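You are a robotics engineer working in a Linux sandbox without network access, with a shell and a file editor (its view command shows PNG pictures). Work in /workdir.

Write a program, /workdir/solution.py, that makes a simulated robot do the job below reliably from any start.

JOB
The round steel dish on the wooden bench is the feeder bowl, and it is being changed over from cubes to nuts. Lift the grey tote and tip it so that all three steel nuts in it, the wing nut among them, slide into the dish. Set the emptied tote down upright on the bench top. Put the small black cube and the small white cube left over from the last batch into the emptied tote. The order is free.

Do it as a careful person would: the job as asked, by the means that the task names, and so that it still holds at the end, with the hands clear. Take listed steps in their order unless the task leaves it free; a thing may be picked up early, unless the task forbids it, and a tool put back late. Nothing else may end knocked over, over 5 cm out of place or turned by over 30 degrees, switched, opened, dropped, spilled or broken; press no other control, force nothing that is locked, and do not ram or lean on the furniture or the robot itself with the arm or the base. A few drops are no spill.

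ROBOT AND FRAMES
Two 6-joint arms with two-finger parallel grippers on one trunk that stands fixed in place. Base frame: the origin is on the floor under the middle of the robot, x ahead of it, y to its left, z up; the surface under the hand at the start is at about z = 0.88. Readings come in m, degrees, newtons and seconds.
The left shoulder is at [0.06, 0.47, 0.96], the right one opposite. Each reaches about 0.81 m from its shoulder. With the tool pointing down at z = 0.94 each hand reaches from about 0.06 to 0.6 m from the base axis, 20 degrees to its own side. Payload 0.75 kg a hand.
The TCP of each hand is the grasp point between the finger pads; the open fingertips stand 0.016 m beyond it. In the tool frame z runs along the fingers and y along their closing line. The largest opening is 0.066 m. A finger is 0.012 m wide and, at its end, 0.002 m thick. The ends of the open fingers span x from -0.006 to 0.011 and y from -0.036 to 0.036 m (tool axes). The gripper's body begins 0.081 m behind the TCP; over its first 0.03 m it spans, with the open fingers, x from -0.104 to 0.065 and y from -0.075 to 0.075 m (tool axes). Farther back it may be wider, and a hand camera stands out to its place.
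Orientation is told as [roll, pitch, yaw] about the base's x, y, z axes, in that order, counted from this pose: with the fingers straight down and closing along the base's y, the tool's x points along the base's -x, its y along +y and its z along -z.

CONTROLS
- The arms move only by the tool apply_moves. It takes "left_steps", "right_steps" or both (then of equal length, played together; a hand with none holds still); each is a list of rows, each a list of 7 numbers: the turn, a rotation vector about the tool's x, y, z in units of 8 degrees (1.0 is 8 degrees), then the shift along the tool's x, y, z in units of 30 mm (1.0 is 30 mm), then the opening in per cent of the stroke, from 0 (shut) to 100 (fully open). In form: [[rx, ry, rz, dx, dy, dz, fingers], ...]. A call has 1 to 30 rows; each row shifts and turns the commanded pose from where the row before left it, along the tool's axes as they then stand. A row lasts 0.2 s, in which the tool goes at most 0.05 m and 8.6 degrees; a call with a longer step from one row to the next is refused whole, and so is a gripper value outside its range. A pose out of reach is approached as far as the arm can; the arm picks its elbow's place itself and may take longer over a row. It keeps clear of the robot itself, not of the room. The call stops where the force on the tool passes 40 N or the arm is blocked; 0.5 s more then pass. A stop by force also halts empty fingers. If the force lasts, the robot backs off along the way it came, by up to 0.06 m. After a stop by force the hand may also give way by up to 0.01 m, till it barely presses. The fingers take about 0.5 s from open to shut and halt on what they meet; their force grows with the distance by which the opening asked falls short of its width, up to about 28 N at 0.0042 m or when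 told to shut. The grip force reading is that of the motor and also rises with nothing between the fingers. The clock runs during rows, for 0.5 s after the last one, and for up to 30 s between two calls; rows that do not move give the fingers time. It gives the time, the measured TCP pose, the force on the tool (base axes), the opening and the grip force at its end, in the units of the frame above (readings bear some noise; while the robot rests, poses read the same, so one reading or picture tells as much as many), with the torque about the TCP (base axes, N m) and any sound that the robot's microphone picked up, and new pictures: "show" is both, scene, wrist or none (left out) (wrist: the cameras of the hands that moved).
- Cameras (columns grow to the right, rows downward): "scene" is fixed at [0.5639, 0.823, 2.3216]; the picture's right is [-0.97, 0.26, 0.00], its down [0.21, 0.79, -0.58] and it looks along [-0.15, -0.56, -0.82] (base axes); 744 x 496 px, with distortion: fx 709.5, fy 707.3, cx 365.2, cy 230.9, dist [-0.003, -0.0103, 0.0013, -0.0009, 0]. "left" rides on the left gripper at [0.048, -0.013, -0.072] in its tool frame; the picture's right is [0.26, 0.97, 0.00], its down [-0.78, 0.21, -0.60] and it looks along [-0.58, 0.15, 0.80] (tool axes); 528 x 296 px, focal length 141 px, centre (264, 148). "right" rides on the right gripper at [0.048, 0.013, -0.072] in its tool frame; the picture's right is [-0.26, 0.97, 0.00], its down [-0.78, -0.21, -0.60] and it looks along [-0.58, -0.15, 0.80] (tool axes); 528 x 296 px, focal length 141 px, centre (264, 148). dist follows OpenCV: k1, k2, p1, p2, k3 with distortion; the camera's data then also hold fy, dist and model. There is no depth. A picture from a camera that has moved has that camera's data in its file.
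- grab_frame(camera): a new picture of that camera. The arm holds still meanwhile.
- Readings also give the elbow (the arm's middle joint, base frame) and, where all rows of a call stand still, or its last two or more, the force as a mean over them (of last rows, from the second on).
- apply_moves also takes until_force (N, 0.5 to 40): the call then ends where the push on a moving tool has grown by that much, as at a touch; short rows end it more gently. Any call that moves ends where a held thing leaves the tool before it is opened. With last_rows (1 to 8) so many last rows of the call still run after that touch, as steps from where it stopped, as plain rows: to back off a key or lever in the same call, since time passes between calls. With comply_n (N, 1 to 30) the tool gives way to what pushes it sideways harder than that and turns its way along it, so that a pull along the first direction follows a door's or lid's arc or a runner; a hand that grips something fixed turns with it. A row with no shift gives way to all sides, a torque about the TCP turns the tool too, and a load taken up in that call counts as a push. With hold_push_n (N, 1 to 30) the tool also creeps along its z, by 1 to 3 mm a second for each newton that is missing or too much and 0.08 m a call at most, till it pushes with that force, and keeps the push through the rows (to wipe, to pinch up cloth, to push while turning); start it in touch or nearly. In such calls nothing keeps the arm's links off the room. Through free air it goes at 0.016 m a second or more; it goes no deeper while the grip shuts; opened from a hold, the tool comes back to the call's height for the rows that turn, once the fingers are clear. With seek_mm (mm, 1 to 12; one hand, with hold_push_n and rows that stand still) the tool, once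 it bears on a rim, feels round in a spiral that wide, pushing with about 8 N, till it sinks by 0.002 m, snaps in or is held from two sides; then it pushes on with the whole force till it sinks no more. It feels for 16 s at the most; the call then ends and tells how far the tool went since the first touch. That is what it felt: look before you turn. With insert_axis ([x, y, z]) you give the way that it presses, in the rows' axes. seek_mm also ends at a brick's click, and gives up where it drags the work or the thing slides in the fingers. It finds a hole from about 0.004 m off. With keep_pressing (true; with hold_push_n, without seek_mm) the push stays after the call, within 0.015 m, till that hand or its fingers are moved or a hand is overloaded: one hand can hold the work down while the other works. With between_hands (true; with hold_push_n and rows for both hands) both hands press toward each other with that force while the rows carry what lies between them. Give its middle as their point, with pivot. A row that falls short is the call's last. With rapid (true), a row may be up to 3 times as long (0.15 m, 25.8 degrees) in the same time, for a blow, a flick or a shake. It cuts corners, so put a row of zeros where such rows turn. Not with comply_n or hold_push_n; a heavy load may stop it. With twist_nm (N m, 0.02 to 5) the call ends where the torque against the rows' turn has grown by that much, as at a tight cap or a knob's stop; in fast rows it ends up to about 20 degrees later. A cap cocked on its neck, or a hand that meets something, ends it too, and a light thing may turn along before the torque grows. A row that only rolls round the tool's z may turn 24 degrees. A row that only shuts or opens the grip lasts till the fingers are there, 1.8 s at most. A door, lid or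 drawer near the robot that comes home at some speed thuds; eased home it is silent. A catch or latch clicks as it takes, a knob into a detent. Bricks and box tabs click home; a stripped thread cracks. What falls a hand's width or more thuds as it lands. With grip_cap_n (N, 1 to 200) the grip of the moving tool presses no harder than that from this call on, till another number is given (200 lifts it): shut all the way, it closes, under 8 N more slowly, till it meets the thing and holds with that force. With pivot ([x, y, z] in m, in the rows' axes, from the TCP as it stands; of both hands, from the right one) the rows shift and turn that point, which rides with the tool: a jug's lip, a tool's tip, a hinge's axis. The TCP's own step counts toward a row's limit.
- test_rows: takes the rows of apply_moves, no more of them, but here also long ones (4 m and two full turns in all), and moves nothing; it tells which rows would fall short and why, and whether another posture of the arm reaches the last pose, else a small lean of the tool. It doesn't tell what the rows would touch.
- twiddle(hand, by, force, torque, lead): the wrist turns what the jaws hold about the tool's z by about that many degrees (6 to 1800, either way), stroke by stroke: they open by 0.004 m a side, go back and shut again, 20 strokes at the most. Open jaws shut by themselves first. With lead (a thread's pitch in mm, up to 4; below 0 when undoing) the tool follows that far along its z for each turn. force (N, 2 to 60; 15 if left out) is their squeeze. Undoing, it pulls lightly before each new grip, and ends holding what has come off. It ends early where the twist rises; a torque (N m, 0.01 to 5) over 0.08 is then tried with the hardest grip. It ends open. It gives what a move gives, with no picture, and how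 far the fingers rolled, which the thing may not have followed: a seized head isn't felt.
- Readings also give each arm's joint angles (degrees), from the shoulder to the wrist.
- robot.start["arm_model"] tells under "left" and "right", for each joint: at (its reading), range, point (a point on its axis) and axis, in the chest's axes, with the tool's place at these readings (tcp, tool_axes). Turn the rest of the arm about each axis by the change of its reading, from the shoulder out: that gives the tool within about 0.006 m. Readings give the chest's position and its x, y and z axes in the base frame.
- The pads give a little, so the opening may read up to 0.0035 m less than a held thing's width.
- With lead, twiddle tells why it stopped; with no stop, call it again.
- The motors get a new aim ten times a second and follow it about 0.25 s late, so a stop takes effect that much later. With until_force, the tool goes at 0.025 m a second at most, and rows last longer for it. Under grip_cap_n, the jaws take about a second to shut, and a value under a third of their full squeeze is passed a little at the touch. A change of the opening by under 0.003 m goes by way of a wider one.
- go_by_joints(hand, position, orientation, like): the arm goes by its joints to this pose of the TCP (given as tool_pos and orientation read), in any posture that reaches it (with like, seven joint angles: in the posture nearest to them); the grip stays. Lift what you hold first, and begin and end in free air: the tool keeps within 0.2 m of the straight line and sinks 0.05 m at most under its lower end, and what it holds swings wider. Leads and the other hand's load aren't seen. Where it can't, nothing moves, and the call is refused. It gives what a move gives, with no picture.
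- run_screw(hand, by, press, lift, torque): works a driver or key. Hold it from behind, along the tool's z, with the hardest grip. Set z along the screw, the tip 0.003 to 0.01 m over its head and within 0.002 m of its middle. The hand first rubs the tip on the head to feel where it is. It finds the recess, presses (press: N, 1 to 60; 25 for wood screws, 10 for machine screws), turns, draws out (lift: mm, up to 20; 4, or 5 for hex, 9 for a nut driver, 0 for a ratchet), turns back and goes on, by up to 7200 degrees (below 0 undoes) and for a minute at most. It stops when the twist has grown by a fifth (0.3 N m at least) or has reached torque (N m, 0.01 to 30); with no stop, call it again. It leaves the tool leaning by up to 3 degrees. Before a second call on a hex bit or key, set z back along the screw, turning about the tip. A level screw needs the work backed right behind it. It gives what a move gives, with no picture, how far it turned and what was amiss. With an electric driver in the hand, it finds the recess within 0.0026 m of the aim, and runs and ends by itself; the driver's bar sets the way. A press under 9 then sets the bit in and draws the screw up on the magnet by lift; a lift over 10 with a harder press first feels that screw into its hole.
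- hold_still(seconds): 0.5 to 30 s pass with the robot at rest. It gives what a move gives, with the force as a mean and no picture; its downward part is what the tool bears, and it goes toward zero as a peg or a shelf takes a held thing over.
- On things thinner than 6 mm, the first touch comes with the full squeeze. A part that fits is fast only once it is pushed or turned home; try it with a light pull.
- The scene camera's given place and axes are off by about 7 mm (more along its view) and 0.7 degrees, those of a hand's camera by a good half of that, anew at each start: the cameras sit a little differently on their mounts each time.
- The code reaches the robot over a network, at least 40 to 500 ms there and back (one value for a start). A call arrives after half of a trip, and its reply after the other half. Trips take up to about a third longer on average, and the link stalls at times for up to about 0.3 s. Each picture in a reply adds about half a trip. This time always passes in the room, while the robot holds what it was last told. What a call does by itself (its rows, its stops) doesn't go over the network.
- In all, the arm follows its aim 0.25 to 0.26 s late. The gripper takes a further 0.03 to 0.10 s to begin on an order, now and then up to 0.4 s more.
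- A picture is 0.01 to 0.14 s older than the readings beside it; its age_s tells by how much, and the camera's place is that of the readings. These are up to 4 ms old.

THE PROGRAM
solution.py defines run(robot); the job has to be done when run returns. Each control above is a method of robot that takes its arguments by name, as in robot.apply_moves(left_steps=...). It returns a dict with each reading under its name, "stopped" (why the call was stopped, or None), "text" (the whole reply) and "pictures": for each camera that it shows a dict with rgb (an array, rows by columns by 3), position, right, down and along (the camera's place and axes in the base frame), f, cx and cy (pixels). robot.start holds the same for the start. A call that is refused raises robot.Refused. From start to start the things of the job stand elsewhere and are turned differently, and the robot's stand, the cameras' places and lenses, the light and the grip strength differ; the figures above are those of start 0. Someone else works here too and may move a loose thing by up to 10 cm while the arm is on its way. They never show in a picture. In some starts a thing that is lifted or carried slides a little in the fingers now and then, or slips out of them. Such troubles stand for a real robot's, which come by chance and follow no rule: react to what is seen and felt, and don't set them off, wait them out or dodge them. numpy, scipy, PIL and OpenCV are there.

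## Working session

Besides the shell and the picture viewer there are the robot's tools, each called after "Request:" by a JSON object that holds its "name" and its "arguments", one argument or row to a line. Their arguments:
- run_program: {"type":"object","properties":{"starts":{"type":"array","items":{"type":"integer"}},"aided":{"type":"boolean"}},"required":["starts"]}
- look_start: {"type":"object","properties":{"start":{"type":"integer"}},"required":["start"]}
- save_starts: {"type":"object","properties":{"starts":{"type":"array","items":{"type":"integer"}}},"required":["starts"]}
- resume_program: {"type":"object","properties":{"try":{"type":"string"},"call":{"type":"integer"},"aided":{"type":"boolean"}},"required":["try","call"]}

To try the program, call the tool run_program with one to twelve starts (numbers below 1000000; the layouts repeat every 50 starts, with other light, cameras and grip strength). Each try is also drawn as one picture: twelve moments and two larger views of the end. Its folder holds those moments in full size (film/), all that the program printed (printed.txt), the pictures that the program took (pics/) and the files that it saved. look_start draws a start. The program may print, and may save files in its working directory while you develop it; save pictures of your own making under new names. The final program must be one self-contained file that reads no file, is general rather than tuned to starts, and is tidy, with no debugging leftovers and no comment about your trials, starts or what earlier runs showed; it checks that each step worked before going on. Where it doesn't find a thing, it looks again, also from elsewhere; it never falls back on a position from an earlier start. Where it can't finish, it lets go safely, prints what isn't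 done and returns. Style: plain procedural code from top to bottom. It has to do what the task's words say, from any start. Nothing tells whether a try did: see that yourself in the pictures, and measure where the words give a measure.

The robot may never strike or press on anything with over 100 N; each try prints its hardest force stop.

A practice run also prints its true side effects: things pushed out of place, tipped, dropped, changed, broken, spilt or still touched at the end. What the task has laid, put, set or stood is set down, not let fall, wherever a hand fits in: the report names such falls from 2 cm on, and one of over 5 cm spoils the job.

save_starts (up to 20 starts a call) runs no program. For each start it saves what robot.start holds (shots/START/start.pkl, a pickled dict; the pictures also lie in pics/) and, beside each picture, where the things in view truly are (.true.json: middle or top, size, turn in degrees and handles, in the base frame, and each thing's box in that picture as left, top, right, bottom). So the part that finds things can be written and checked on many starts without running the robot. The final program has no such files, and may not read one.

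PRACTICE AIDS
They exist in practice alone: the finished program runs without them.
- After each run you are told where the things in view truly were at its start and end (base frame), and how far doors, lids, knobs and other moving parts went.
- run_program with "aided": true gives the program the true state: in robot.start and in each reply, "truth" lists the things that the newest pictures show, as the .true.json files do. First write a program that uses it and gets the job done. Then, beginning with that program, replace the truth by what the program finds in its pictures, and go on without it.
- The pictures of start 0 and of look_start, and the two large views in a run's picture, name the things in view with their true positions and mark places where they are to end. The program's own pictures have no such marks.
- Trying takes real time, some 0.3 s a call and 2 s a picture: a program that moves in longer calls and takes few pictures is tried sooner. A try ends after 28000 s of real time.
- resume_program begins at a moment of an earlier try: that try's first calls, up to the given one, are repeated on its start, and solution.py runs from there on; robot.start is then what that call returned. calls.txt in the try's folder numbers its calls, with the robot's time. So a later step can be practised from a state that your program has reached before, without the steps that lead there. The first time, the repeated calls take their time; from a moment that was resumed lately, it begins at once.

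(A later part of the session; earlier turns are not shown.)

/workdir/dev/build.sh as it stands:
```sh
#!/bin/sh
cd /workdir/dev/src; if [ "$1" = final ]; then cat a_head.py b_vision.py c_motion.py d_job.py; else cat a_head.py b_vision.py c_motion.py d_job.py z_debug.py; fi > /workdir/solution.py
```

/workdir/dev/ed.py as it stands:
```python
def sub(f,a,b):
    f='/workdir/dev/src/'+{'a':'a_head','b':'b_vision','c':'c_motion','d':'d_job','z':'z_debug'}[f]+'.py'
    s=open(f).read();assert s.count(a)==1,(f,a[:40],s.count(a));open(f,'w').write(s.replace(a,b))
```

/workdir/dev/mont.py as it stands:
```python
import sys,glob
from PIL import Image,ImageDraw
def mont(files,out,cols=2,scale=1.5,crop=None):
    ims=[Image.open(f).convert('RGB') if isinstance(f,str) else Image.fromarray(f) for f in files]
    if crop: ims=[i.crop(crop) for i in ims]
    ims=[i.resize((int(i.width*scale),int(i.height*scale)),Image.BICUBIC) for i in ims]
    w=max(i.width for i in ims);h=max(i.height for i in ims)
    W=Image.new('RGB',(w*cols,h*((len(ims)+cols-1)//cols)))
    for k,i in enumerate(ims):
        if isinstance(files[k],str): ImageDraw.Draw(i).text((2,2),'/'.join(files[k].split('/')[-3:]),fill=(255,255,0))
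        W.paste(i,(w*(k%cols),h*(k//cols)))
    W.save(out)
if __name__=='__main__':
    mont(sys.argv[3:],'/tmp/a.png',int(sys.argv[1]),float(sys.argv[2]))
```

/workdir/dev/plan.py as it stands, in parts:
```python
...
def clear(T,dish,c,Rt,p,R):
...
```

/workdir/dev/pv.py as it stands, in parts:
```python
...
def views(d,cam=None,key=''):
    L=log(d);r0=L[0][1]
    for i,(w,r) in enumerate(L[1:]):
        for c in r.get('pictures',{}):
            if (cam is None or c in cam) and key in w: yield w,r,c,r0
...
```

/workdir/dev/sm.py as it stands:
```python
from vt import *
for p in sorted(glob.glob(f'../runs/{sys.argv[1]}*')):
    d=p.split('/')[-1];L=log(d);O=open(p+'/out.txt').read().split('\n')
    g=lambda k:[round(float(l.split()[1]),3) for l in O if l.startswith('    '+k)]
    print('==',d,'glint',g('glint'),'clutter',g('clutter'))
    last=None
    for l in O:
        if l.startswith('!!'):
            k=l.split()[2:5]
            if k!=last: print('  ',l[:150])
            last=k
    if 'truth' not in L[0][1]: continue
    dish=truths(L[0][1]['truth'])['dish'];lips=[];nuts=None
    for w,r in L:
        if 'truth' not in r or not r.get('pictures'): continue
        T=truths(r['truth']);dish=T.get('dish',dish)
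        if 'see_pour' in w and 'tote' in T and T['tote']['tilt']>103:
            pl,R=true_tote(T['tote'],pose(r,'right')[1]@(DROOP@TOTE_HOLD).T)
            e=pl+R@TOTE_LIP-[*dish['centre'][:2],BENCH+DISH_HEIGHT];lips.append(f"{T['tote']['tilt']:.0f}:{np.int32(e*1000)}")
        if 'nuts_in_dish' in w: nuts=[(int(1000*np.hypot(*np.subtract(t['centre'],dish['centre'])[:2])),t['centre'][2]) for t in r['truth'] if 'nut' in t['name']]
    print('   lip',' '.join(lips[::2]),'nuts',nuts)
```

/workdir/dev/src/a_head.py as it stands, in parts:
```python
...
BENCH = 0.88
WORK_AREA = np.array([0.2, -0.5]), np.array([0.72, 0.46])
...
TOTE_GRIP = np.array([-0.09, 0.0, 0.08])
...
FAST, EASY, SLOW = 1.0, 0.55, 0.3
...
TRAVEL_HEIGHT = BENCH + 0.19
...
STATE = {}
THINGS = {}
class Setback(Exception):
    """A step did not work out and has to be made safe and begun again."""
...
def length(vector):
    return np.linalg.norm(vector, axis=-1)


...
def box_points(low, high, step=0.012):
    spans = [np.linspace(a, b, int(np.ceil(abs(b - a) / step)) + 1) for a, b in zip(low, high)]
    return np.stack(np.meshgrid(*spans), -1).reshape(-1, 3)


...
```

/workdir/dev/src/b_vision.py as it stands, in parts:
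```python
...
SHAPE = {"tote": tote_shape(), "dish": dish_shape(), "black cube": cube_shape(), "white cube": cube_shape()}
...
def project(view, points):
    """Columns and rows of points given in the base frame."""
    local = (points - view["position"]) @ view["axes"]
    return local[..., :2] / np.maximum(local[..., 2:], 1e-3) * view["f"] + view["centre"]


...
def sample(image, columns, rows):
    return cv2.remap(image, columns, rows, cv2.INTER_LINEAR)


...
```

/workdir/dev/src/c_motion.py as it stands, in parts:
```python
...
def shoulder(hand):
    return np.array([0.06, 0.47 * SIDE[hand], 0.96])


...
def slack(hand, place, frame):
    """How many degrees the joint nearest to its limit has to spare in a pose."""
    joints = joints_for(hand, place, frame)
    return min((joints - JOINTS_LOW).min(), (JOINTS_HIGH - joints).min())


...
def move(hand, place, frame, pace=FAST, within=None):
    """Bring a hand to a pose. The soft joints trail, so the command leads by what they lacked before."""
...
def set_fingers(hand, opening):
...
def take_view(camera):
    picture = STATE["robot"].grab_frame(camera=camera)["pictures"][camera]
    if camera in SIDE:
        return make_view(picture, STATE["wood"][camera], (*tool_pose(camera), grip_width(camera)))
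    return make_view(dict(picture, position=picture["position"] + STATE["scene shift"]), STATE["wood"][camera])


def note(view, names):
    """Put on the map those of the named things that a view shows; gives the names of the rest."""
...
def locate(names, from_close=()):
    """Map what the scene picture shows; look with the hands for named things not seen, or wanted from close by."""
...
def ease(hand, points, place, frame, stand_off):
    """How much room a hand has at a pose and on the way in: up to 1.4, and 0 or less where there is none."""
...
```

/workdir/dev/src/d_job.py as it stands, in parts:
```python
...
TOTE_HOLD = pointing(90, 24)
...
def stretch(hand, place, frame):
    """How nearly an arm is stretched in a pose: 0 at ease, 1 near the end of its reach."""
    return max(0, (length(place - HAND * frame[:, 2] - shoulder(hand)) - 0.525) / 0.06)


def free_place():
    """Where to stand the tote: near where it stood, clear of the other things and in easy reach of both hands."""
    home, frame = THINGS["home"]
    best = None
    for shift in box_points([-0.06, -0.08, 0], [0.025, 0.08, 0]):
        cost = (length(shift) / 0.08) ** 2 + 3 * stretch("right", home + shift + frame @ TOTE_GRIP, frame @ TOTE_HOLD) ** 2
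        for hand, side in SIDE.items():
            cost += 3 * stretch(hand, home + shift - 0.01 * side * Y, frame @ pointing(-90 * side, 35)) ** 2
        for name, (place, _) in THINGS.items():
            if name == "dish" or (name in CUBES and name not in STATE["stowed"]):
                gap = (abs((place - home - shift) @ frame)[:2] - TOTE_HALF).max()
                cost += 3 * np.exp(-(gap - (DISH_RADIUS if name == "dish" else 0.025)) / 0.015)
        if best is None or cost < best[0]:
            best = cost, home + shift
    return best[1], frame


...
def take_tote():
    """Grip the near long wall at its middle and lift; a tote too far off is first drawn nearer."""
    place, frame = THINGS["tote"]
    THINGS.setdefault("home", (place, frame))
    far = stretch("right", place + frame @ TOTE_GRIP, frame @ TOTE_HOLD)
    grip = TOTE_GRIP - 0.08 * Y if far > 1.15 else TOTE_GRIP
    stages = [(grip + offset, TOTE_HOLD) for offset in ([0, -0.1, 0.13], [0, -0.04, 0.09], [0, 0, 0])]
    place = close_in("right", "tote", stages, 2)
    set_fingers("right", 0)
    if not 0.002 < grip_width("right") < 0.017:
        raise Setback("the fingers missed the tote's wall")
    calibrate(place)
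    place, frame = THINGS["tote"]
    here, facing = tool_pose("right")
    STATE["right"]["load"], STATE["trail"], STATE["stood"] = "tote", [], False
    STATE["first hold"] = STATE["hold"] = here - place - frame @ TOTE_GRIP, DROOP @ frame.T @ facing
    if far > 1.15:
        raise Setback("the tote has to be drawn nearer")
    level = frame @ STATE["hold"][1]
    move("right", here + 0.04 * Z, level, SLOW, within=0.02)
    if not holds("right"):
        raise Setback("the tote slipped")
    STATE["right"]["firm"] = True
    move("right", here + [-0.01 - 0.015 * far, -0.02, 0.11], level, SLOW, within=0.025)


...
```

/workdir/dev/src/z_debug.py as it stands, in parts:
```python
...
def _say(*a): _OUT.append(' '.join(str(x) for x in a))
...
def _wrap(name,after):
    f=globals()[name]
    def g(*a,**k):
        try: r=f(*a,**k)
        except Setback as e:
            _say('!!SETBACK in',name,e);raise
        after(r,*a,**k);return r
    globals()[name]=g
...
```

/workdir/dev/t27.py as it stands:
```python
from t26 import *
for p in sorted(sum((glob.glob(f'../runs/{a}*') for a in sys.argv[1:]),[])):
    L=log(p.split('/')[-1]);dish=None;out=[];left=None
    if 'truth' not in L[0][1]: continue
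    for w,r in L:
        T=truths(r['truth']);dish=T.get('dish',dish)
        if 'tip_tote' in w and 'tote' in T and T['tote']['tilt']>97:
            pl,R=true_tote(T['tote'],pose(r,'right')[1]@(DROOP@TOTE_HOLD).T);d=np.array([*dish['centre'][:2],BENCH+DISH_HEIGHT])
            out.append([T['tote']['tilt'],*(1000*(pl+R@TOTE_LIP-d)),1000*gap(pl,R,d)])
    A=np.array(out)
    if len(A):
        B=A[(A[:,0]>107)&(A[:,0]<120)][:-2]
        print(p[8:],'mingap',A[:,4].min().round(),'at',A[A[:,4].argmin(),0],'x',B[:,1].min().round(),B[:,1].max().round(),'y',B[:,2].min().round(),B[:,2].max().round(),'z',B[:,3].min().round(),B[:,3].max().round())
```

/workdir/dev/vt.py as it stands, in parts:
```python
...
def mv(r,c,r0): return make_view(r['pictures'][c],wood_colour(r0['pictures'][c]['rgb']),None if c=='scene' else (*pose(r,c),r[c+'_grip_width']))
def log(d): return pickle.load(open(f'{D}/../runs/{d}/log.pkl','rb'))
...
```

View /tmp/a.png

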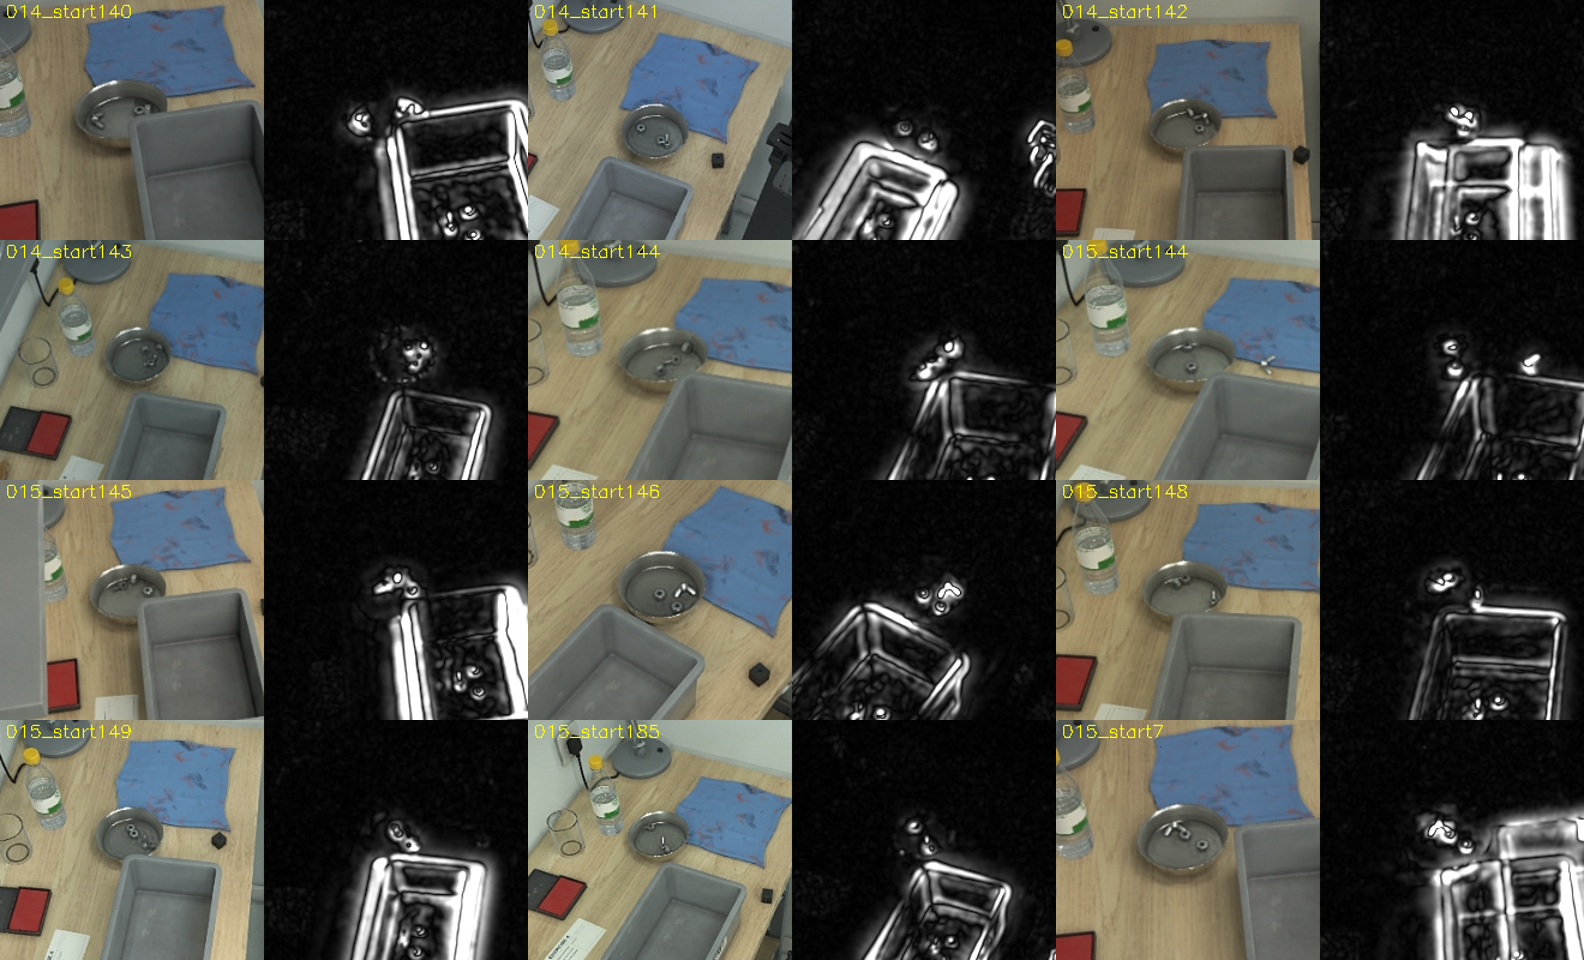

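```bash
cd /workdir/dev && cat > /tmp/e.py <<'E'
import sys;sys.path.insert(0,'/workdir/dev')
from ed import sub
sub('a','TRAVEL_HEIGHT = BENCH + 0.19\n','TRAVEL_HEIGHT = BENCH + 0.19\nLIFTING_REACH = 0.56\n')
# spill check
sub('b','''    view["light"] = light
''','''    view["colour"], view["light"] = planes, light
''')
sub('b','''    return (cv2.GaussianBlur(around, (0, 0), 3) > 0.022).sum()
''','''    return (cv2.GaussianBlur(around, (0, 0), 3) > 0.022).sum()


def novelty(before, after):
    """How far anything stands out that has turned up on the bench around the dish, between two mapped views."""
    change = cv2.GaussianBlur(after["colour"] - before["colour"], (0, 0), 1.2)
    change = length(change - cv2.GaussianBlur(change, (0, 0), 4))
    for name, (place, frame) in [*before["map"].items(), *after["map"].items()]:
        outline = cv2.convexHull(np.int32(project(after, place + SHAPE[name][:, :3] @ frame.T)))
        cv2.fillConvexPoly(change, outline, 0)
        cv2.polylines(change, [outline], True, 0, 18 if name == "tote" else 10)
    bench = after["map"]["dish"][0] + box_points([-0.2, -0.2, 0], [0.2, 0.2, 0], 0.003)
    columns, rows = np.float32(project(after, bench[bench[:, 0] > WORK_AREA[0][0] + 0.1])).T
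    return sample(change, columns[None], rows[None]).max()
''')
sub('c','''def tool_pose(hand):''','''def within_reach(hand, place, frame):
    """A pose, drawn a little toward the shoulder where the hand would not reach it otherwise."""
    places = [place + share * (shoulder(hand) - place) * [1, 1, 0] for share in np.linspace(0, 0.2, 21)]
    return max(places, key=lambda point: min(slack(hand, point, frame), 3)), frame


def tool_pose(hand):''')
sub('c','''        move(hand, [place[0], place[1], TRAVEL_HEIGHT], frame, pace)
''','''        move(hand, *within_reach(hand, np.r_[place[:2], TRAVEL_HEIGHT], frame), pace)
''')
sub('c','''    unseen = note(take_view("scene"), SHAPE)
''','''    scene = take_view("scene")
    unseen = note(scene, SHAPE)
''')
sub('c','''        for x, y, z, yaw, lean in ((0.26, 0.29, 1.14, 10, 8), (0.39, 0.27, 1.14, 10, 22), (0.48, 0.2, 1.09, 35, 25)):
''','''        for x, y, z, yaw, lean in LOOKOUTS:
''')
sub('c','''        raise Setback("can't find the " + " or the ".join(missing))
''','''        raise Setback("can't find the " + " or the ".join(missing))
    return dict(scene, map=dict(THINGS))
''')
sub('c','''    """Map what the scene picture shows; look with the hands for named things not seen, or wanted from close by."""
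''','''    """Map the things and give the scene view. The hands look for named ones that are hidden or wanted from close by."""
''')
sub('c','''# ---------------------------------------------------------------- looking

''','''# ---------------------------------------------------------------- looking

LOOKOUTS = ((0.25, 0.29, 1.14, 10, 6), (0.32, 0.28, 1.14, 10, 12), (0.39, 0.27, 1.14, 12, 18),
            (0.44, 0.24, 1.12, 22, 23), (0.48, 0.2, 1.09, 35, 25))


''')
sub('d','''def free_place():''','''def overreach(place):
    """How far a place lies beyond the distance at which the right shoulder can lift the tote with ease."""
    return max(0, length((place - shoulder("right"))[:2]) - LIFTING_REACH)


def free_place():''')
sub('d','''    for shift in box_points([-0.06, -0.08, 0], [0.025, 0.08, 0]):
        cost = (length(shift) / 0.08) ** 2 + 3 * stretch("right", home + shift + frame @ TOTE_GRIP, frame @ TOTE_HOLD) ** 2
''','''    for shift in box_points([-0.07, -0.08, 0], [0.02, 0.08, 0], 0.0101):
        cost = (length(shift) / 0.08) ** 2 + (overreach(home + shift + frame @ TOTE_GRIP) / 0.008) ** 2
''')
sub('d','''    far = stretch("right", place + frame @ TOTE_GRIP, frame @ TOTE_HOLD)
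    grip = TOTE_GRIP - 0.08 * Y if far > 1.15 else TOTE_GRIP
''','''    far = stretch("right", place + frame @ TOTE_GRIP, frame @ TOTE_HOLD) > 1.15
    grip = TOTE_GRIP - 0.08 * Y if far else TOTE_GRIP
''')
sub('d','''    if far > 1.15:
        raise Setback("the tote has to be drawn nearer")
''','''    if far:
        raise Setback("the tote has to be drawn nearer")
    if overreach(here) > 0.005:
        here = here + free_place()[0] - place
        move("right", here + 0.005 * Z, facing, SLOW)
''')
sub('d','here + [-0.01 - 0.015 * far, -0.02, 0.11]','here + [-0.015, -0.025, 0.11]')
sub('d','''    STATE["right"]["load"], STATE["trail"], STATE["stood"] = "tote", [], False
''','''    STATE["right"]["load"], STATE["trail"], STATE["stood"], STATE["landings"] = "tote", [], False, 0
''')
sub('d','''    stages = [(82, 0.075), (93, 0.042), (101, 0.03)] + [(tilt, 0.02) for tilt in np.linspace(108, steepest, 5)]
''','''    stages = [(82, 0.075), (93, 0.038), (101, 0.016)] + [(tilt, 0.007) for tilt in np.linspace(107, steepest, 6)]
''')
sub('d','''        place, frame = STATE["trail"][-1]
        move("right", place + (0 if firm else 0.03) * Z, frame, EASY)
        STATE["trail"].pop()
''','''        place, frame = STATE["trail"].pop()
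        move("right", *within_reach("right", place + (0 if firm else 0.03) * Z, frame), EASY)
''')
sub('d','''    if firm:
        move("right", place + 0.09 * Z, facing, EASY)
''','''    STATE["landings"] += 1
    if STATE["landings"] > 3:
        here, facing = tool_pose("right")
        place[:2] = here[:2]
    elif firm:
        move("right", *within_reach("right", place + 0.09 * Z, facing), EASY)
''')
sub('d','''                move("right", place + offset, facing, SLOW)
''','''                move("right", *within_reach("right", place + frame @ offset, facing), SLOW)
''')
sub('d','''    move("right", place + frame @ [0, -0.06, 0.11], facing)
''','''    move("right", *within_reach("right", place + frame @ [0, -0.06, 0.11], facing))
''')
sub('d','''    locate(["tote", "dish"] if attempt else list(SHAPE))
    full''','''    scene = locate(["tote", "dish"] if attempt else list(SHAPE))
    STATE.setdefault("first scene", scene)
    full''')
sub('d','''        raise Setback("there are still nuts in the tote")
''','''        raise Setback("there are still nuts in the tote")
    STATE["spilt"] = novelty(STATE["first scene"], locate([])) > 0.08
''')
sub('d','''        load = STATE[hand]["load"]
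        if load == "tote" and''','''        load = STATE[hand]["load"]
        if load:
            set_fingers(hand, 0)
        if load == "tote" and''')
sub('d','''"in dish": 0, "carried"''','''"in dish": 0, "spilt": False, "carried"''')
sub('d','''"nuts seen in the dish": STATE["in dish"] > 1.5}''','''
            "nuts seen in the dish and none beside it": STATE["in dish"] > 1.5 and not STATE["spilt"]}''')
sub('d','emptied, \n','emptied,\n')
sub('z',"_wrap('clutter'","_wrap('novelty',lambda r,*a:_say('    novelty',r))\n_wrap('clutter'")
E
python3 /tmp/e.py && sed -i "s/'clutter',g('clutter'))/'clutter',g('clutter'),'nov',g('novelty'))/" sm.py && cat > t29.py <<'E'
from vt import *
for p in sorted(glob.glob('../runs/01[3-5]*')):
    d=p.split('/')[-1];L=log(d);r0=L[0][1]
    S=[(w,r) for w,r in L if 'scene' in r.get('pictures',{}) and 'locate' in w]
    a=[r for w,r in S if 'stow' not in w];b=[r for w,r in S if 'stow' in w]
    if not b: continue
    THINGS.clear();V=[]
    for r in(a[0],b[0]):
        v=mv(r,'scene',r0);note(v,SHAPE);V.append(dict(v,map=dict(THINGS)))
    print(d,round(float(novelty(*V)),3),end=' | ')
E
python3 t29.py
```

```text
013_start24 0.026 | 013_start25 0.024 | 013_start26 0.018 | 013_start27 0.067 | 013_start28 0.021 | 013_start29 0.035 | 013_start30 0.029 | 013_start31 0.018 | 013_start32 0.068 | 013_start33 0.032 | 014_start134 0.038 | 014_start135 0.047 | 014_start136 0.056 | 014_start137 0.014 | 014_start139 0.034 | 014_start140 0.044 | 014_start141 0.016 | 014_start142 0.024 | 014_start143 0.022 | 014_start144 0.022 | 015_start144 0.485 | 015_start145 0.044 | 015_start146 0.028 | 015_start148 0.021 | 015_start149 0.018 | 015_start185 0.019 | 015_start7 0.033 | 
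```

```bash
cd /workdir/dev && python3 - <<'E'
from ed import sub
sub('d','locate([])) > 0.08','locate([])) > 0.11')
sub('z',"    _LOG.append(('start',robot.start))\n","    import os;_say('cwd',os.getcwd())\n    _LOG.append(('start',robot.start))\n")
E
./build.sh && python3 -m py_compile ../solution.py && echo ok
```

```text
ok
```

Request:
{"name": "run_program", "arguments": {
  "starts": [4,144,185,146,136,1],
  "aided": true
}}

```text
start 4: the program crashed; ended at 172 s after 103 calls; force stops 0; side effects: none; picture: runs/016_start4/film.png
truly, at the start (base frame, m): grey tote middle [0.47, 0.05, 0.94], turned -90.0 degrees; steel parts dish middle [0.526, -0.203, 0.901], turned -172.0 degrees; nut middle [0.47, 0.05, 0.888], turned -90.0 degrees; wing nut middle [0.5, 0.025, 0.894], turned -90.0 degrees; nut middle [0.47, 0.0, 0.888], turned -90.0 degrees; side bench top top [0.588, -0.07, 0.88], turned -90.0 degrees; cube middle [0.324, -0.214, 0.892], turned 138.0 degrees; cube middle [0.42, 0.302, 0.892], turned -44.0 degrees; microfibre cloth middle [0.483, -0.413, 0.883], its own corners [[0.336, -0.28, 0.883], [0.347, -0.54, 0.883], [0.613, -0.536, 0.883], [0.602, -0.277, 0.886]], 100% lying open; pen middle [0.368, 0.794, 0.961], turned -93.0 degrees; pen middle [0.368, 0.836, 0.961], turned -88.0 degrees; cube middle [0.276, 0.796, 0.897], turned -89.0 degrees; spray bottle trigger middle [0.732, 0.402, 1.105], turned to -0.0 degrees (shut 0.0, open 20.0)
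truly, at the end (base frame, m): grey tote middle [0.399, 0.032, 0.94], turned -90.0 degrees; steel parts dish middle [0.526, -0.203, 0.901], turned -172.0 degrees; nut middle [0.514, -0.249, 0.898], turned 98.0 degrees; wing nut middle [0.493, -0.196, 0.899], turned 70.0 degrees; nut middle [0.527, -0.181, 0.898], turned 69.0 degrees; side bench top top [0.588, -0.07, 0.88], turned -90.0 degrees; cube middle [0.324, -0.214, 0.892], turned 138.0 degrees; cube middle [0.42, 0.302, 0.892], turned -44.0 degrees
truly, parts that move: spray bottle trigger turns from 0 (shut) to 20 (open) degrees: -0 at the start, -0 to -0 on the way, -0 at the end; left side bench drawer slides from 0 (shut) to 385 (open) mm: 0 at the start, 0 to 0 on the way, 0 at the end; right side bench drawer slides from 0 (shut) to 385 (open) mm: 0 at the start, 0 to 0 on the way, 0 at the end
Traceback (most recent call last):
  File "solution.py", line 1084, in run
    try: _run(_Proxy(robot))
         ~~~~^^^^^^^^^^^^^^^
  File "solution.py", line 1021, in run
    emptied = persist(empty_tote)
  File "solution.py", line 1001, in persist
    step(attempt, *names)
    ~~~~^^^^^^^^^^^^^^^^^
  File "solution.py", line 889, in empty_tote
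    STATE["spilt"] = novelty(STATE["first scene"], locate([])) > 0.11
                     ~~~~~~~^^^^^^^^^^^^^^^^^^^^^^^^^^^^^^^^^^
  File "solution.py", line 1040, in g
    try: r=f(*a,**k)
           ~^^^^^^^^
  File "solution.py", line 352, in novelty
    outline = cv2.convexHull(np.int32(project(after, place + SHAPE[name][:, :3] @ frame.T)))
                                                             ~~~~~^^^^^^
KeyError: 'home'

start 144: the program crashed; ended at 146 s after 99 calls; force stops 0; side effects: none; picture: runs/016_start144/film.png
truly, at the start (base frame, m): grey tote middle [0.47, 0.05, 0.94], turned -90.0 degrees; steel parts dish middle [0.59, -0.236, 0.901], turned -144.0 degrees; nut middle [0.47, 0.05, 0.888], turned -90.0 degrees; wing nut middle [0.5, 0.025, 0.894], turned -90.0 degrees; nut middle [0.47, 0.0, 0.888], turned -90.0 degrees; side bench top top [0.588, -0.07, 0.88], turned -90.0 degrees; cube middle [0.366, -0.177, 0.892], turned 23.0 degrees; cube middle [0.51, 0.253, 0.892], turned -94.0 degrees; pen middle [0.368, 0.794, 0.961], turned -93.0 degrees; pen middle [0.368, 0.836, 0.961], turned -88.0 degrees; cube middle [0.276, 0.796, 0.897], turned -89.0 degrees; spray bottle trigger middle [0.732, 0.402, 1.105], turned to -0.0 degrees (shut 0.0, open 20.0)
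truly, at the end (base frame, m): grey tote middle [0.412, 0.03, 0.94], turned -90.0 degrees; steel parts dish middle [0.59, -0.236, 0.901], turned -144.0 degrees; nut middle [0.637, -0.25, 0.902], turned -161.0 degrees; wing nut middle [0.547, -0.265, 0.903], turned 74.0 degrees; nut middle [0.569, -0.271, 0.898], turned 68.0 degrees; side bench top top [0.588, -0.07, 0.88], turned -90.0 degrees; cube middle [0.366, -0.177, 0.892], turned 23.0 degrees; cube middle [0.51, 0.253, 0.892], turned -94.0 degrees
truly, parts that move: spray bottle trigger turns from 0 (shut) to 20 (open) degrees: -0 at the start, -0 to -0 on the way, -0 at the end; second socket switch turns from -7 (shut) to 7 (open) degrees: 7 at the start, 7 to 7 on the way, 7 at the end
Traceback (most recent call last):
  File "solution.py", line 1084, in run
    try: _run(_Proxy(robot))
         ~~~~^^^^^^^^^^^^^^^
  File "solution.py", line 1021, in run
    emptied = persist(empty_tote)
  File "solution.py", line 1001, in persist
    step(attempt, *names)
    ~~~~^^^^^^^^^^^^^^^^^
  File "solution.py", line 889, in empty_tote
    STATE["spilt"] = novelty(STATE["first scene"], locate([])) > 0.11
                     ~~~~~~~^^^^^^^^^^^^^^^^^^^^^^^^^^^^^^^^^^
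  File "solution.py", line 1040, in g
    try: r=f(*a,**k)
           ~^^^^^^^^
  File "solution.py", line 352, in novelty
    outline = cv2.convexHull(np.int32(project(after, place + SHAPE[name][:, :3] @ frame.T)))
                                                             ~~~~~^^^^^^
KeyError: 'home'

start 185: the program crashed; ended at 167 s after 101 calls; force stops 0; side effects: none; picture: runs/016_start185/film.png
truly, at the start (base frame, m): grey tote middle [0.47, 0.05, 0.94], turned -90.0 degrees; steel parts dish middle [0.606, -0.26, 0.903], turned -106.0 degrees; nut middle [0.47, 0.05, 0.888], turned -90.0 degrees; wing nut middle [0.5, 0.025, 0.894], turned -90.0 degrees; nut middle [0.47, 0.0, 0.888], turned -90.0 degrees; cube middle [0.3, -0.193, 0.892], turned 11.0 degrees; cube middle [0.457, 0.265, 0.892], turned 123.0 degrees; microfibre cloth middle [0.483, -0.413, 0.883], its own corners [[0.337, -0.28, 0.883], [0.347, -0.54, 0.883], [0.613, -0.535, 0.883], [0.602, -0.276, 0.881]], 100% lying open
truly, at the end (base frame, m): grey tote middle [0.39, -0.03, 0.94], turned -90.0 degrees; steel parts dish middle [0.606, -0.26, 0.903], turned -106.0 degrees; nut middle [0.648, -0.282, 0.904], turned 149.0 degrees; wing nut middle [0.587, -0.246, 0.905], turned 81.0 degrees; nut middle [0.588, -0.252, 0.913], turned 123.0 degrees; side bench top top [0.588, -0.07, 0.88], turned -90.0 degrees; cube middle [0.3, -0.193, 0.892], turned 11.0 degrees; cube middle [0.457, 0.265, 0.892], turned 123.0 degrees
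truly, parts that move: second socket switch turns from -7 (shut) to 7 (open) degrees: 7 at the start, 7 to 7 on the way, 7 at the end; socket switch turns from -7 (shut) to 7 (open) degrees: -7 at the start, -7 to -7 on the way, -7 at the end
Traceback (most recent call last):
  File "solution.py", line 1084, in run
    try: _run(_Proxy(robot))
         ~~~~^^^^^^^^^^^^^^^
  File "solution.py", line 1021, in run
    emptied = persist(empty_tote)
  File "solution.py", line 1001, in persist
    step(attempt, *names)
    ~~~~^^^^^^^^^^^^^^^^^
  File "solution.py", line 889, in empty_tote
    STATE["spilt"] = novelty(STATE["first scene"], locate([])) > 0.11
                     ~~~~~~~^^^^^^^^^^^^^^^^^^^^^^^^^^^^^^^^^^
  File "solution.py", line 1040, in g
    try: r=f(*a,**k)
           ~^^^^^^^^
  File "solution.py", line 352, in novelty
    outline = cv2.convexHull(np.int32(project(after, place + SHAPE[name][:, :3] @ frame.T)))
                                                             ~~~~~^^^^^^
KeyError: 'home'

start 146: the program crashed; ended at 156 s after 112 calls; force stops 0; side effects: none; picture: runs/016_start146/film.png
truly, at the start (base frame, m): grey tote middle [0.42, 0.05, 0.94], turned -90.0 degrees; steel parts dish middle [0.492, -0.243, 0.901], turned -102.0 degrees; nut middle [0.42, 0.05, 0.888], turned -90.0 degrees; wing nut middle [0.45, 0.025, 0.894], turned -90.0 degrees; nut middle [0.42, 0.0, 0.888], turned -90.0 degrees; cube middle [0.264, -0.196, 0.892], turned 166.0 degrees; cube middle [0.418, 0.255, 0.892], turned -114.0 degrees; microfibre cloth middle [0.433, -0.413, 0.883], its own corners [[0.286, -0.28, 0.883], [0.297, -0.54, 0.883], [0.563, -0.536, 0.883], [0.552, -0.277, 0.886]], 100% lying open; pen middle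 [0.318, 0.794, 0.961], turned -93.0 degrees; spray bottle trigger middle [0.682, 0.402, 1.105], turned to -0.0 degrees (shut 0.0, open 20.0); pen middle [0.318, 0.836, 0.961], turned -88.0 degrees; cube middle [0.226, 0.796, 0.897], turned -89.0 degrees; desk lamp middle [0.656, -0.51, 1.108], turned -110.0 degrees; worn pen middle [0.318, 0.878, 0.961], turned -96.0 degrees; right side bench drawer middle [0.418, -0.299, 0.759], slid to 0.0 (shut 0.0, open 0.385)
truly, at the end (base frame, m): grey tote middle [0.401, 0.035, 0.94], turned -92.0 degrees; steel parts dish middle [0.492, -0.243, 0.901], turned -102.0 degrees; nut middle [0.505, -0.229, 0.898], turned -12.0 degrees; wing nut middle [0.483, -0.237, 0.899], turned -53.0 degrees; nut middle [0.493, -0.283, 0.898], turned 51.0 degrees; side bench top top [0.538, -0.07, 0.88], turned -90.0 degrees; cube middle [0.264, -0.196, 0.892], turned 166.0 degrees; cube middle [0.418, 0.255, 0.892], turned -114.0 degrees; microfibre cloth middle [0.433, -0.413, 0.883], its own corners [[0.286, -0.28, 0.883], [0.297, -0.54, 0.883], [0.563, -0.536, 0.883], [0.552, -0.277, 0.886]], 100% lying open
truly, parts that move: spray bottle trigger turns from 0 (shut) to 20 (open) degrees: -0 at the start, -0 to -0 on the way, -0 at the end; right side bench drawer slides from 0 (shut) to 385 (open) mm: 0 at the start, 0 to 0 on the way, 0 at the end; left side bench drawer slides from 0 (shut) to 385 (open) mm: 0 at the start, 0 to 0 on the way, 0 at the end
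Traceback (most recent call last):
  File "solution.py", line 1084, in run
    try: _run(_Proxy(robot))
         ~~~~^^^^^^^^^^^^^^^
  File "solution.py", line 1021, in run
    emptied = persist(empty_tote)
  File "solution.py", line 1001, in persist
    step(attempt, *names)
    ~~~~^^^^^^^^^^^^^^^^^
  File "solution.py", line 889, in empty_tote
    STATE["spilt"] = novelty(STATE["first scene"], locate([])) > 0.11
                     ~~~~~~~^^^^^^^^^^^^^^^^^^^^^^^^^^^^^^^^^^
  File "solution.py", line 1040, in g
    try: r=f(*a,**k)
           ~^^^^^^^^
  File "solution.py", line 352, in novelty
    outline = cv2.convexHull(np.int32(project(after, place + SHAPE[name][:, :3] @ frame.T)))
                                                             ~~~~~^^^^^^
KeyError: 'home'

start 136: the program crashed; ended at 324 s after 210 calls; force stops 3, the hardest at 40 N; side effects: bottle tipped; bottle was pushed out of place; picture: runs/016_start136/film.png
truly, at the start (base frame, m): grey tote middle [0.47, 0.05, 0.94], turned -90.0 degrees; steel parts dish middle [0.604, -0.207, 0.901], turned 176.0 degrees; nut middle [0.47, 0.05, 0.888], turned -90.0 degrees; wing nut middle [0.5, 0.025, 0.894], turned -90.0 degrees; nut middle [0.47, 0.0, 0.888], turned -90.0 degrees; side bench top top [0.588, -0.07, 0.88], turned -90.0 degrees; cube middle [0.351, -0.178, 0.892], turned 118.0 degrees; cube middle [0.464, 0.252, 0.892], turned 23.0 degrees; pen middle [0.368, 0.794, 0.961], turned -93.0 degrees; pen middle [0.368, 0.836, 0.961], turned -88.0 degrees; cube middle [0.276, 0.796, 0.897], turned -89.0 degrees; spray bottle trigger middle [0.732, 0.402, 1.105], turned to -0.0 degrees (shut 0.0, open 20.0)
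truly, at the end (base frame, m): grey tote middle [0.396, 0.036, 0.94], turned -89.0 degrees; steel parts dish middle [0.604, -0.207, 0.901], turned 176.0 degrees; nut middle [0.632, -0.173, 0.898], turned 11.0 degrees; wing nut middle [0.564, -0.226, 0.9], turned -96.0 degrees; nut middle [0.595, -0.206, 0.902], turned 141.0 degrees; side bench top top [0.588, -0.07, 0.88], turned -90.0 degrees; cube middle [0.351, -0.178, 0.892], turned 118.0 degrees; cube middle [0.464, 0.252, 0.892], turned 23.0 degrees
truly, parts that move: spray bottle trigger turns from 0 (shut) to 20 (open) degrees: -0 at the start, -0 to -0 on the way, -0 at the end; second socket switch turns from -7 (shut) to 7 (open) degrees: 7 at the start, 7 to 7 on the way, 7 at the end; socket switch turns from -7 (shut) to 7 (open) degrees: -7 at the start, -7 to -7 on the way, -7 at the end
Setback: the right arm is blocked.
Traceback (most recent call last):
  File "solution.py", line 1084, in run
    try: _run(_Proxy(robot))
         ~~~~^^^^^^^^^^^^^^^
  File "solution.py", line 1021, in run
    emptied = persist(empty_tote)
  File "solution.py", line 1001, in persist
    step(attempt, *names)
    ~~~~^^^^^^^^^^^^^^^^^
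  File "solution.py", line 889, in empty_tote
    STATE["spilt"] = novelty(STATE["first scene"], locate([])) > 0.11
                     ~~~~~~~^^^^^^^^^^^^^^^^^^^^^^^^^^^^^^^^^^
  File "solution.py", line 1040, in g
    try: r=f(*a,**k)
           ~^^^^^^^^
  File "solution.py", line 352, in novelty
    outline = cv2.convexHull(np.int32(project(after, place + SHAPE[name][:, :3] @ frame.T)))
                                                             ~~~~~^^^^^^
KeyError: 'home'

start 1: the program crashed; ended at 160 s after 99 calls; force stops 0; side effects: none; picture: runs/016_start1/film.png
truly, at the start (base frame, m): grey tote middle [0.42, 0.0, 0.94], turned -90.0 degrees; steel parts dish middle [0.496, -0.293, 0.901], turned 79.0 degrees; nut middle [0.42, 0.0, 0.888], turned -90.0 degrees; wing nut middle [0.45, -0.025, 0.894], turned -90.0 degrees; nut middle [0.42, -0.05, 0.888], turned -90.0 degrees; side bench top top [0.538, -0.12, 0.88], turned -90.0 degrees; cube middle [0.296, -0.273, 0.892], turned -173.0 degrees; cube middle [0.403, 0.182, 0.892], turned -97.0 degrees; pen middle [0.318, 0.744, 0.961], turned -93.0 degrees; pen middle [0.318, 0.786, 0.961], turned -88.0 degrees; cube middle [0.226, 0.746, 0.897], turned -89.0 degrees; spray bottle trigger middle [0.682, 0.352, 1.105], turned to -0.0 degrees (shut 0.0, open 20.0); worn pen middle [0.318, 0.828, 0.961], turned -96.0 degrees; microfibre cloth middle [0.433, -0.463, 0.883], its own corners [[0.286, -0.33, 0.883], [0.297, -0.59, 0.883], [0.563, -0.586, 0.883], [0.552, -0.327, 0.886]], 100% lying open; cube middle [0.226, 0.788, 0.897], turned -91.0 degrees; lid middle [0.7, -0.32, 1.09], turned -90.0 degrees
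truly, at the end (base frame, m): grey tote middle [0.413, -0.017, 0.94], turned -91.0 degrees; steel parts dish middle [0.496, -0.293, 0.901], turned 79.0 degrees; nut middle [0.488, -0.294, 0.898], turned 142.0 degrees; wing nut middle [0.467, -0.294, 0.904], turned 97.0 degrees; nut middle [0.493, -0.274, 0.898], turned 174.0 degrees; side bench top top [0.538, -0.12, 0.88], turned -90.0 degrees; cube middle [0.296, -0.273, 0.892], turned -173.0 degrees; cube middle [0.403, 0.182, 0.892], turned -97.0 degrees
truly, parts that move: spray bottle trigger turns from 0 (shut) to 20 (open) degrees: -0 at the start, -0 to -0 on the way, -0 at the end; second socket switch turns from -7 (shut) to 7 (open) degrees: 7 at the start, 7 to 7 on the way, 7 at the end
Traceback (most recent call last):
  File "solution.py", line 1084, in run
    try: _run(_Proxy(robot))
         ~~~~^^^^^^^^^^^^^^^
  File "solution.py", line 1021, in run
    emptied = persist(empty_tote)
  File "solution.py", line 1001, in persist
    step(attempt, *names)
    ~~~~^^^^^^^^^^^^^^^^^
  File "solution.py", line 889, in empty_tote
    STATE["spilt"] = novelty(STATE["first scene"], locate([])) > 0.11
                     ~~~~~~~^^^^^^^^^^^^^^^^^^^^^^^^^^^^^^^^^^
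  File "solution.py", line 1040, in g
    try: r=f(*a,**k)
           ~^^^^^^^^
  File "solution.py", line 352, in novelty
    outline = cv2.convexHull(np.int32(project(after, place + SHAPE[name][:, :3] @ frame.T)))
                                                             ~~~~~^^^^^^
KeyError: 'home'
```

```bash
cd /workdir/dev && sed -i 's/THINGS\["home"\]/STATE["home"]/; s/THINGS.setdefault("home"/STATE.setdefault("home"/' src/d_job.py && head -1 ../runs/016_start136/out.txt; python3 sm.py 016; python3 t27.py 016; grep -v "search" ../runs/016_start136/out.txt | cut -c1-150 | sed -n 6,75p
```

```text
cwd /workdir/runs/016_start136
== 016_start1 glint [0.066] clutter [1923.0] nov []
   !!CRASH Traceback (most recent call last):
   lip 104:[ 6 32 12] 115:[ 9 28 15] 126:[ 8 33 13] nuts [(8, 0.898), (29, 0.904), (19, 0.898)]
== 016_start136 glint [0.042] clutter [2250.0] nov []
   !! 105.4 tip_tote stopped in row 4 (right hand): the force on the tool passed its limit at 40 N (the readings are from after the stop); the commanded 
   !!SETBACK in move the right arm is blocked
   !! 114.6 let_go/set_tote_down stopped in row 4 (right hand): the force on the tool passed its limit at 40 N (the readings are from after the stop); th
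   !!CRASH Traceback (most recent call last):
   lip 104:[ 3 10  2] 111:[ 7 17 10] 121:[ 8 17  8] nuts [(44, 0.898), (44, 0.9), (9, 0.902)]
== 016_start144 glint [0.082] clutter [1607.0] nov []
   !!CRASH Traceback (most recent call last):
   lip 107:[ 9 16  8] 117:[ 6 12 16] 128:[ 9 12  9] nuts [(49, 0.902), (51, 0.903), (40, 0.898)]
== 016_start146 glint [0.048] clutter [2018.0] nov []
   !!CRASH Traceback (most recent call last):
   lip 108:[ 9  4 10] 119:[13  3  8] 130:[ 9  7 10] nuts [(19, 0.898), (10, 0.899), (40, 0.898)]
== 016_start185 glint [0.052] clutter [1577.0] nov []
   !!CRASH Traceback (most recent call last):
   lip 108:[ 9 29 11] 117:[ 5 22 14] nuts [(47, 0.904), (23, 0.905), (19, 0.913)]
== 016_start4 glint [0.046] clutter [2292.0] nov []
   !!CRASH Traceback (most recent call last):
   lip 109:[ 5 25 14] 119:[ 7 25 10] nuts [(47, 0.898), (33, 0.899), (22, 0.898)]
016_start1 mingap 20.0 at 104.0 x 7.0 10.0 y 29.0 34.0 z 13.0 20.0
016_start136 mingap 14.0 at 104.0 x 6.0 9.0 y 11.0 18.0 z 10.0 16.0
016_start144 mingap 19.0 at 107.0 x 6.0 10.0 y 12.0 18.0 z 15.0 17.0
016_start146 mingap 19.0 at 123.0 x 7.0 14.0 y 3.0 7.0 z 9.0 19.0
016_start185 mingap 19.0 at 112.0 x 5.0 10.0 y 23.0 29.0 z 10.0 15.0
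016_start4 mingap 22.0 at 124.0 x 6.0 7.0 y 22.0 26.0 z 10.0 18.0
17.3 take_tote/close_in r [0.382 0.036 0.957] err [0 0 0] lead [ 0  0 -6] F 5 w 0.0659 q [ 52  39  52  16  70 -45]
    shift [ 0.004 -0.018  0.   ]
    free [-0.07  -0.009  0.   ]
24.1 take_tote r [0.32  0.026 0.966] err [7 0 6] lead [-7  0  7] F 25 w 0.0041 q [ 57  29  68  13  64 -42]
27.1 take_tote r [0.31  0.026 0.991] err [-3  0 -4] lead [ 3  0 36] F 14 w 0.004 q [ 61  24  71   6  61 -37]
28.9 take_tote r [0.297 0.004 1.045] err [ -1   3 -19] lead [ 1 -3 33] F 15 w 0.004 q [ 61  21  65   6  73 -36]
32.4 tip_tote r [ 0.354 -0.112  1.135] err [ 4  7 -5] lead [-4 -7 19] F 24 w 0.004 q [53  8 67 -6 84 -3]
37.6 tip_tote r [ 0.407 -0.151  1.18 ] err [-2  0  9] lead [2 0 4] F 32 w 0.0039 q [45 12 53 -6 92 51]
44.6 tip_tote r [ 0.452 -0.157  1.202] err [ 12   3 -18] lead [-9 -2 22] F 24 w 0.0039 q [32  5 66 17 67 64]
48.3 tip_tote r [ 0.451 -0.161  1.227] err [ 1 -1 -2] lead [-10  -1  25] F 10 w 0.0039 q [27  5 65 30 69 77]
51.3 tip_tote r [ 0.551 -0.082  1.228] err [ 2 -2  0] lead [-2  2 14] F 34 w 0.0039 q [33 22 48 21 47 76]
55.4 tip_tote/watch_dish l [0.555 0.141 1.072] err [-2  0  1] lead [2 0 2] F 19 w 0.0659 q [ 16  28  72  75  63 -93]
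56.4 tip_tote/watch_dish l [0.56  0.142 1.057] err [1 0 6] lead [ 0  1 -4] F 6 w 0.0659 q [ 16  30  74  78  62 -99]
    held True [0.485 0.486] [  1   9 -14] [ 1 11  0]
    dish [ 0.604 -0.221  0.888]
59.0 tip_tote r [ 0.577 -0.102  1.196] err [1 2 0] lead [-3  0 13] F 10 w 0.0039 q [29 22 55 30 42 69]
    held True [0.478 0.46 ] [  4   8 -11] [ 2 10  0]
    dish [ 0.604 -0.219  0.889]
66.5 tip_tote r [ 0.564 -0.143  1.165] err [ 0  0 -5] lead [-9 -4 40] F 14 w 0.004 q [23 13 81 68 31 34]
    held True [0.49 0.49] [ 5  7 -6] [1 8 0]
    dish [ 0.604 -0.22   0.889]
77.8 tip_tote r [ 0.555 -0.173  1.16 ] err [ 0 -1  5] lead [-9 -1 25] F 19 w 0.004 q [ 20   9  94 103  32   0]
    held True [0.475 0.468] [ 6 10  1] [ 2  8 -1]
    dish [ 0.605 -0.221  0.888]
82.2 tip_tote r [ 0.548 -0.19   1.15 ] err [ 0  0 -2] lead [-8 -1 27] F 19 w 0.004 q [ 17   9 100 116  40 -11]
    held True [0.462 0.461] [6 7 4] [ 2  8 -1]
    dish [ 0.645 -0.333  0.851]
93.0 tip_tote r [ 0.643 -0.214  1.176] err [0 0 0] lead [ 0  0 14] F 29 w 0.004 q [16 22 60 37 39 62]
    held True [0.477 0.477] [ 1  6 -8] [4 7 0]
    dish [ 0.652 -0.366  0.854]
97.7 tip_tote r [ 0.652 -0.249  1.167] err [0 0 0] lead [-12  -1  38] F 28 w 0.004 q [12 20 66 46 35 54]
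    held True [0.457 0.457] [ 1  4 -7] [5 5 0]
    dish [ 0.655 -0.416  0.885]
100.3 tip_tote r [ 0.664 -0.295  1.195] err [ 0  4 -3] lead [ 0 -4 17] F 36 w 0.004 q [ 7 21 59 43 41 61]
    held True [0.457 0.457] [ 2 13 -9] [5 9 0]
    dish [ 0.673 -0.42   0.844]
102.9 tip_tote r [ 0.684 -0.296  1.161] err [ 0 -2  5] lead [ 0 -2 11] F 4 w 0.004 q [ 8 24 59 42 39 58]
    held True [0.457 0.456] [ 4 15 -9] [ 4 10  0]
    dish [ 0.663 -0.424  0.886]
!! 105.4 tip_tote stopped in row 4 (right hand): the force on the tool passed its limit at 40 N (the readings are from after the stop); the commanded 
!! 106.8 tip_tote stopped in row 4 (right hand): the force on the tool passed its limit at 40 N (the readings are from after the stop); the commanded 
!!SETBACK in move the right arm is blocked
111.9 let_go/park l [0.111 0.204 1.103] err [ 1 -5  3] lead [-1  5  0] F 13 w 0.0659 q [ 79 -15  98   0  98   1]
!! 114.6 let_go/set_tote_down stopped in row 4 (right hand): the force on the tool passed its limit at 40 N (the readings are from after the stop); th
118.3 let_go/set_tote_down r [ 0.562 -0.079  1.216] err [ 10   2 -11] lead [-10  -2  25] F 19 w 0.004 q [33 26 43 20 51 78]
120.3 let_go/set_tote_down r [ 0.463 -0.151  1.201] err [11  6  0] lead [-11  -6  14] F 25 w 0.004 q [32  8 61 17 70 66]
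125.4 let_go/set_tote_down r [ 0.397 -0.155  1.196] err [-10  -4  16] lead [ 0 -1 -1] F 13 w 0.004 q [46  9 54 -7 91 52]
130.7 let_go/set_tote_down r [ 0.355 -0.11   1.152] err [ 1  2 17] lead [-1 -2 -3] F 5 w 0.004 q [53  9 62 -6 87 -1]
    free [-0.07  -0.009  0.   ]
134.5 let_go/set_tote_down r [0.315 0.026 1.056] err [ 2  0 11] lead [-2  0  2] F 27 w 0.004 q [ 60  25  58   5  74 -35]
    held True [0.586 0.586] [  0   0 -12] [ 3  6 -2]
141.2 let_go/set_tote_down r [0.311 0.027 0.98 ] err [-1  0 -5] lead [-2 -3 31] F 16 w 0.004 q [ 61  27  68   6  64 -34]
    lowered right [ 1  3 -2]
156.2 let_go/set_tote_down r [ 0.316 -0.027  1.058] err [ 2  7 -6] lead [-2 -7 10] F 8 w 0.0657 q [ 57  17  69   6  74 -36]
158.4 let_go/park r [ 0.112 -0.202  1.101] err [1 8 1] lead [-1 -8  2] F 13 w 0.0657 q [ 79 -16  99  -1  96   2]
163.2 take_tote/close_in r [ 0.31  -0.072  1.102] err [ 0  0 12] lead [ 0  0 -8] F 18 w 0.0657 q [ 52   8  74  13  77 -37]
166.8 take_tote/close_in r [ 0.31  -0.008  1.046] err [2 3 0] lead [-6 -5 -9] F 9 w 0.0657 q [ 56  19  70  14  70 -39]
172.3 take_tote/close_in r [0.312 0.028 0.958] err [0 0 1] lead [-11  -7 -12] F 11 w 0.0657 q [ 58  28  72  15  60 -40]
    shift [ 0.005 -0.011  0.   ]
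179.5 take_tote r [0.31  0.027 0.99 ] err [-1  0 -7] lead [-4 -3 31] F 15 w 0.0049 q [ 61  25  71   6  61 -37]
181.3 take_tote r [0.302 0.009 1.052] err [  5   6 -16] lead [-5 -6 30] F 15 w 0.0049 q [ 61  21  64   5  72 -34]
184.8 tip_tote r [ 0.352 -0.109  1.138] err [ 2 10 -1] lead [ -2 -10  15] F 19 w 0.0048 q [53  7 68 -6 82 -3]
190.1 tip_tote r [ 0.408 -0.148  1.185] err [-2  2 14] lead [ 2 -2  0] F 30 w 0.0047 q [46 11 54 -7 90 51]
197.1 tip_tote r [ 0.451 -0.158  1.203] err [ 11   2 -16] lead [-8 -4 16] F 24 w 0.0047 q [32  4 68 16 65 64]
200.7 tip_tote r [ 0.449 -0.163  1.23 ] err [ 0 -3  0] lead [-7 -1 15] F 10 w 0.0047 q [27  4 66 29 68 77]
203.7 tip_tote r [ 0.55  -0.079  1.241] err [ 2 -3  9] lead [-2  3  4] F 33 w 0.0047 q [34 22 47 18 46 77]
207.8 tip_tote/watch_dish l [0.556 0.143 1.069] err [-2 -5 -1] lead [2 5 5] F 19 w 0.0659 q [ 16  29  72  74  63 -93]
208.8 tip_tote/watch_dish l [0.561 0.149 1.056] err [2 0 6] lead [ 0  5 -1] F 6 w 0.0659 q [ 15  29  75  78  63 -99]
    held True [0.504 0.505] [  0   8 -16] [ 3 12 -2]
    dish [ 0.606 -0.219  0.888]
```

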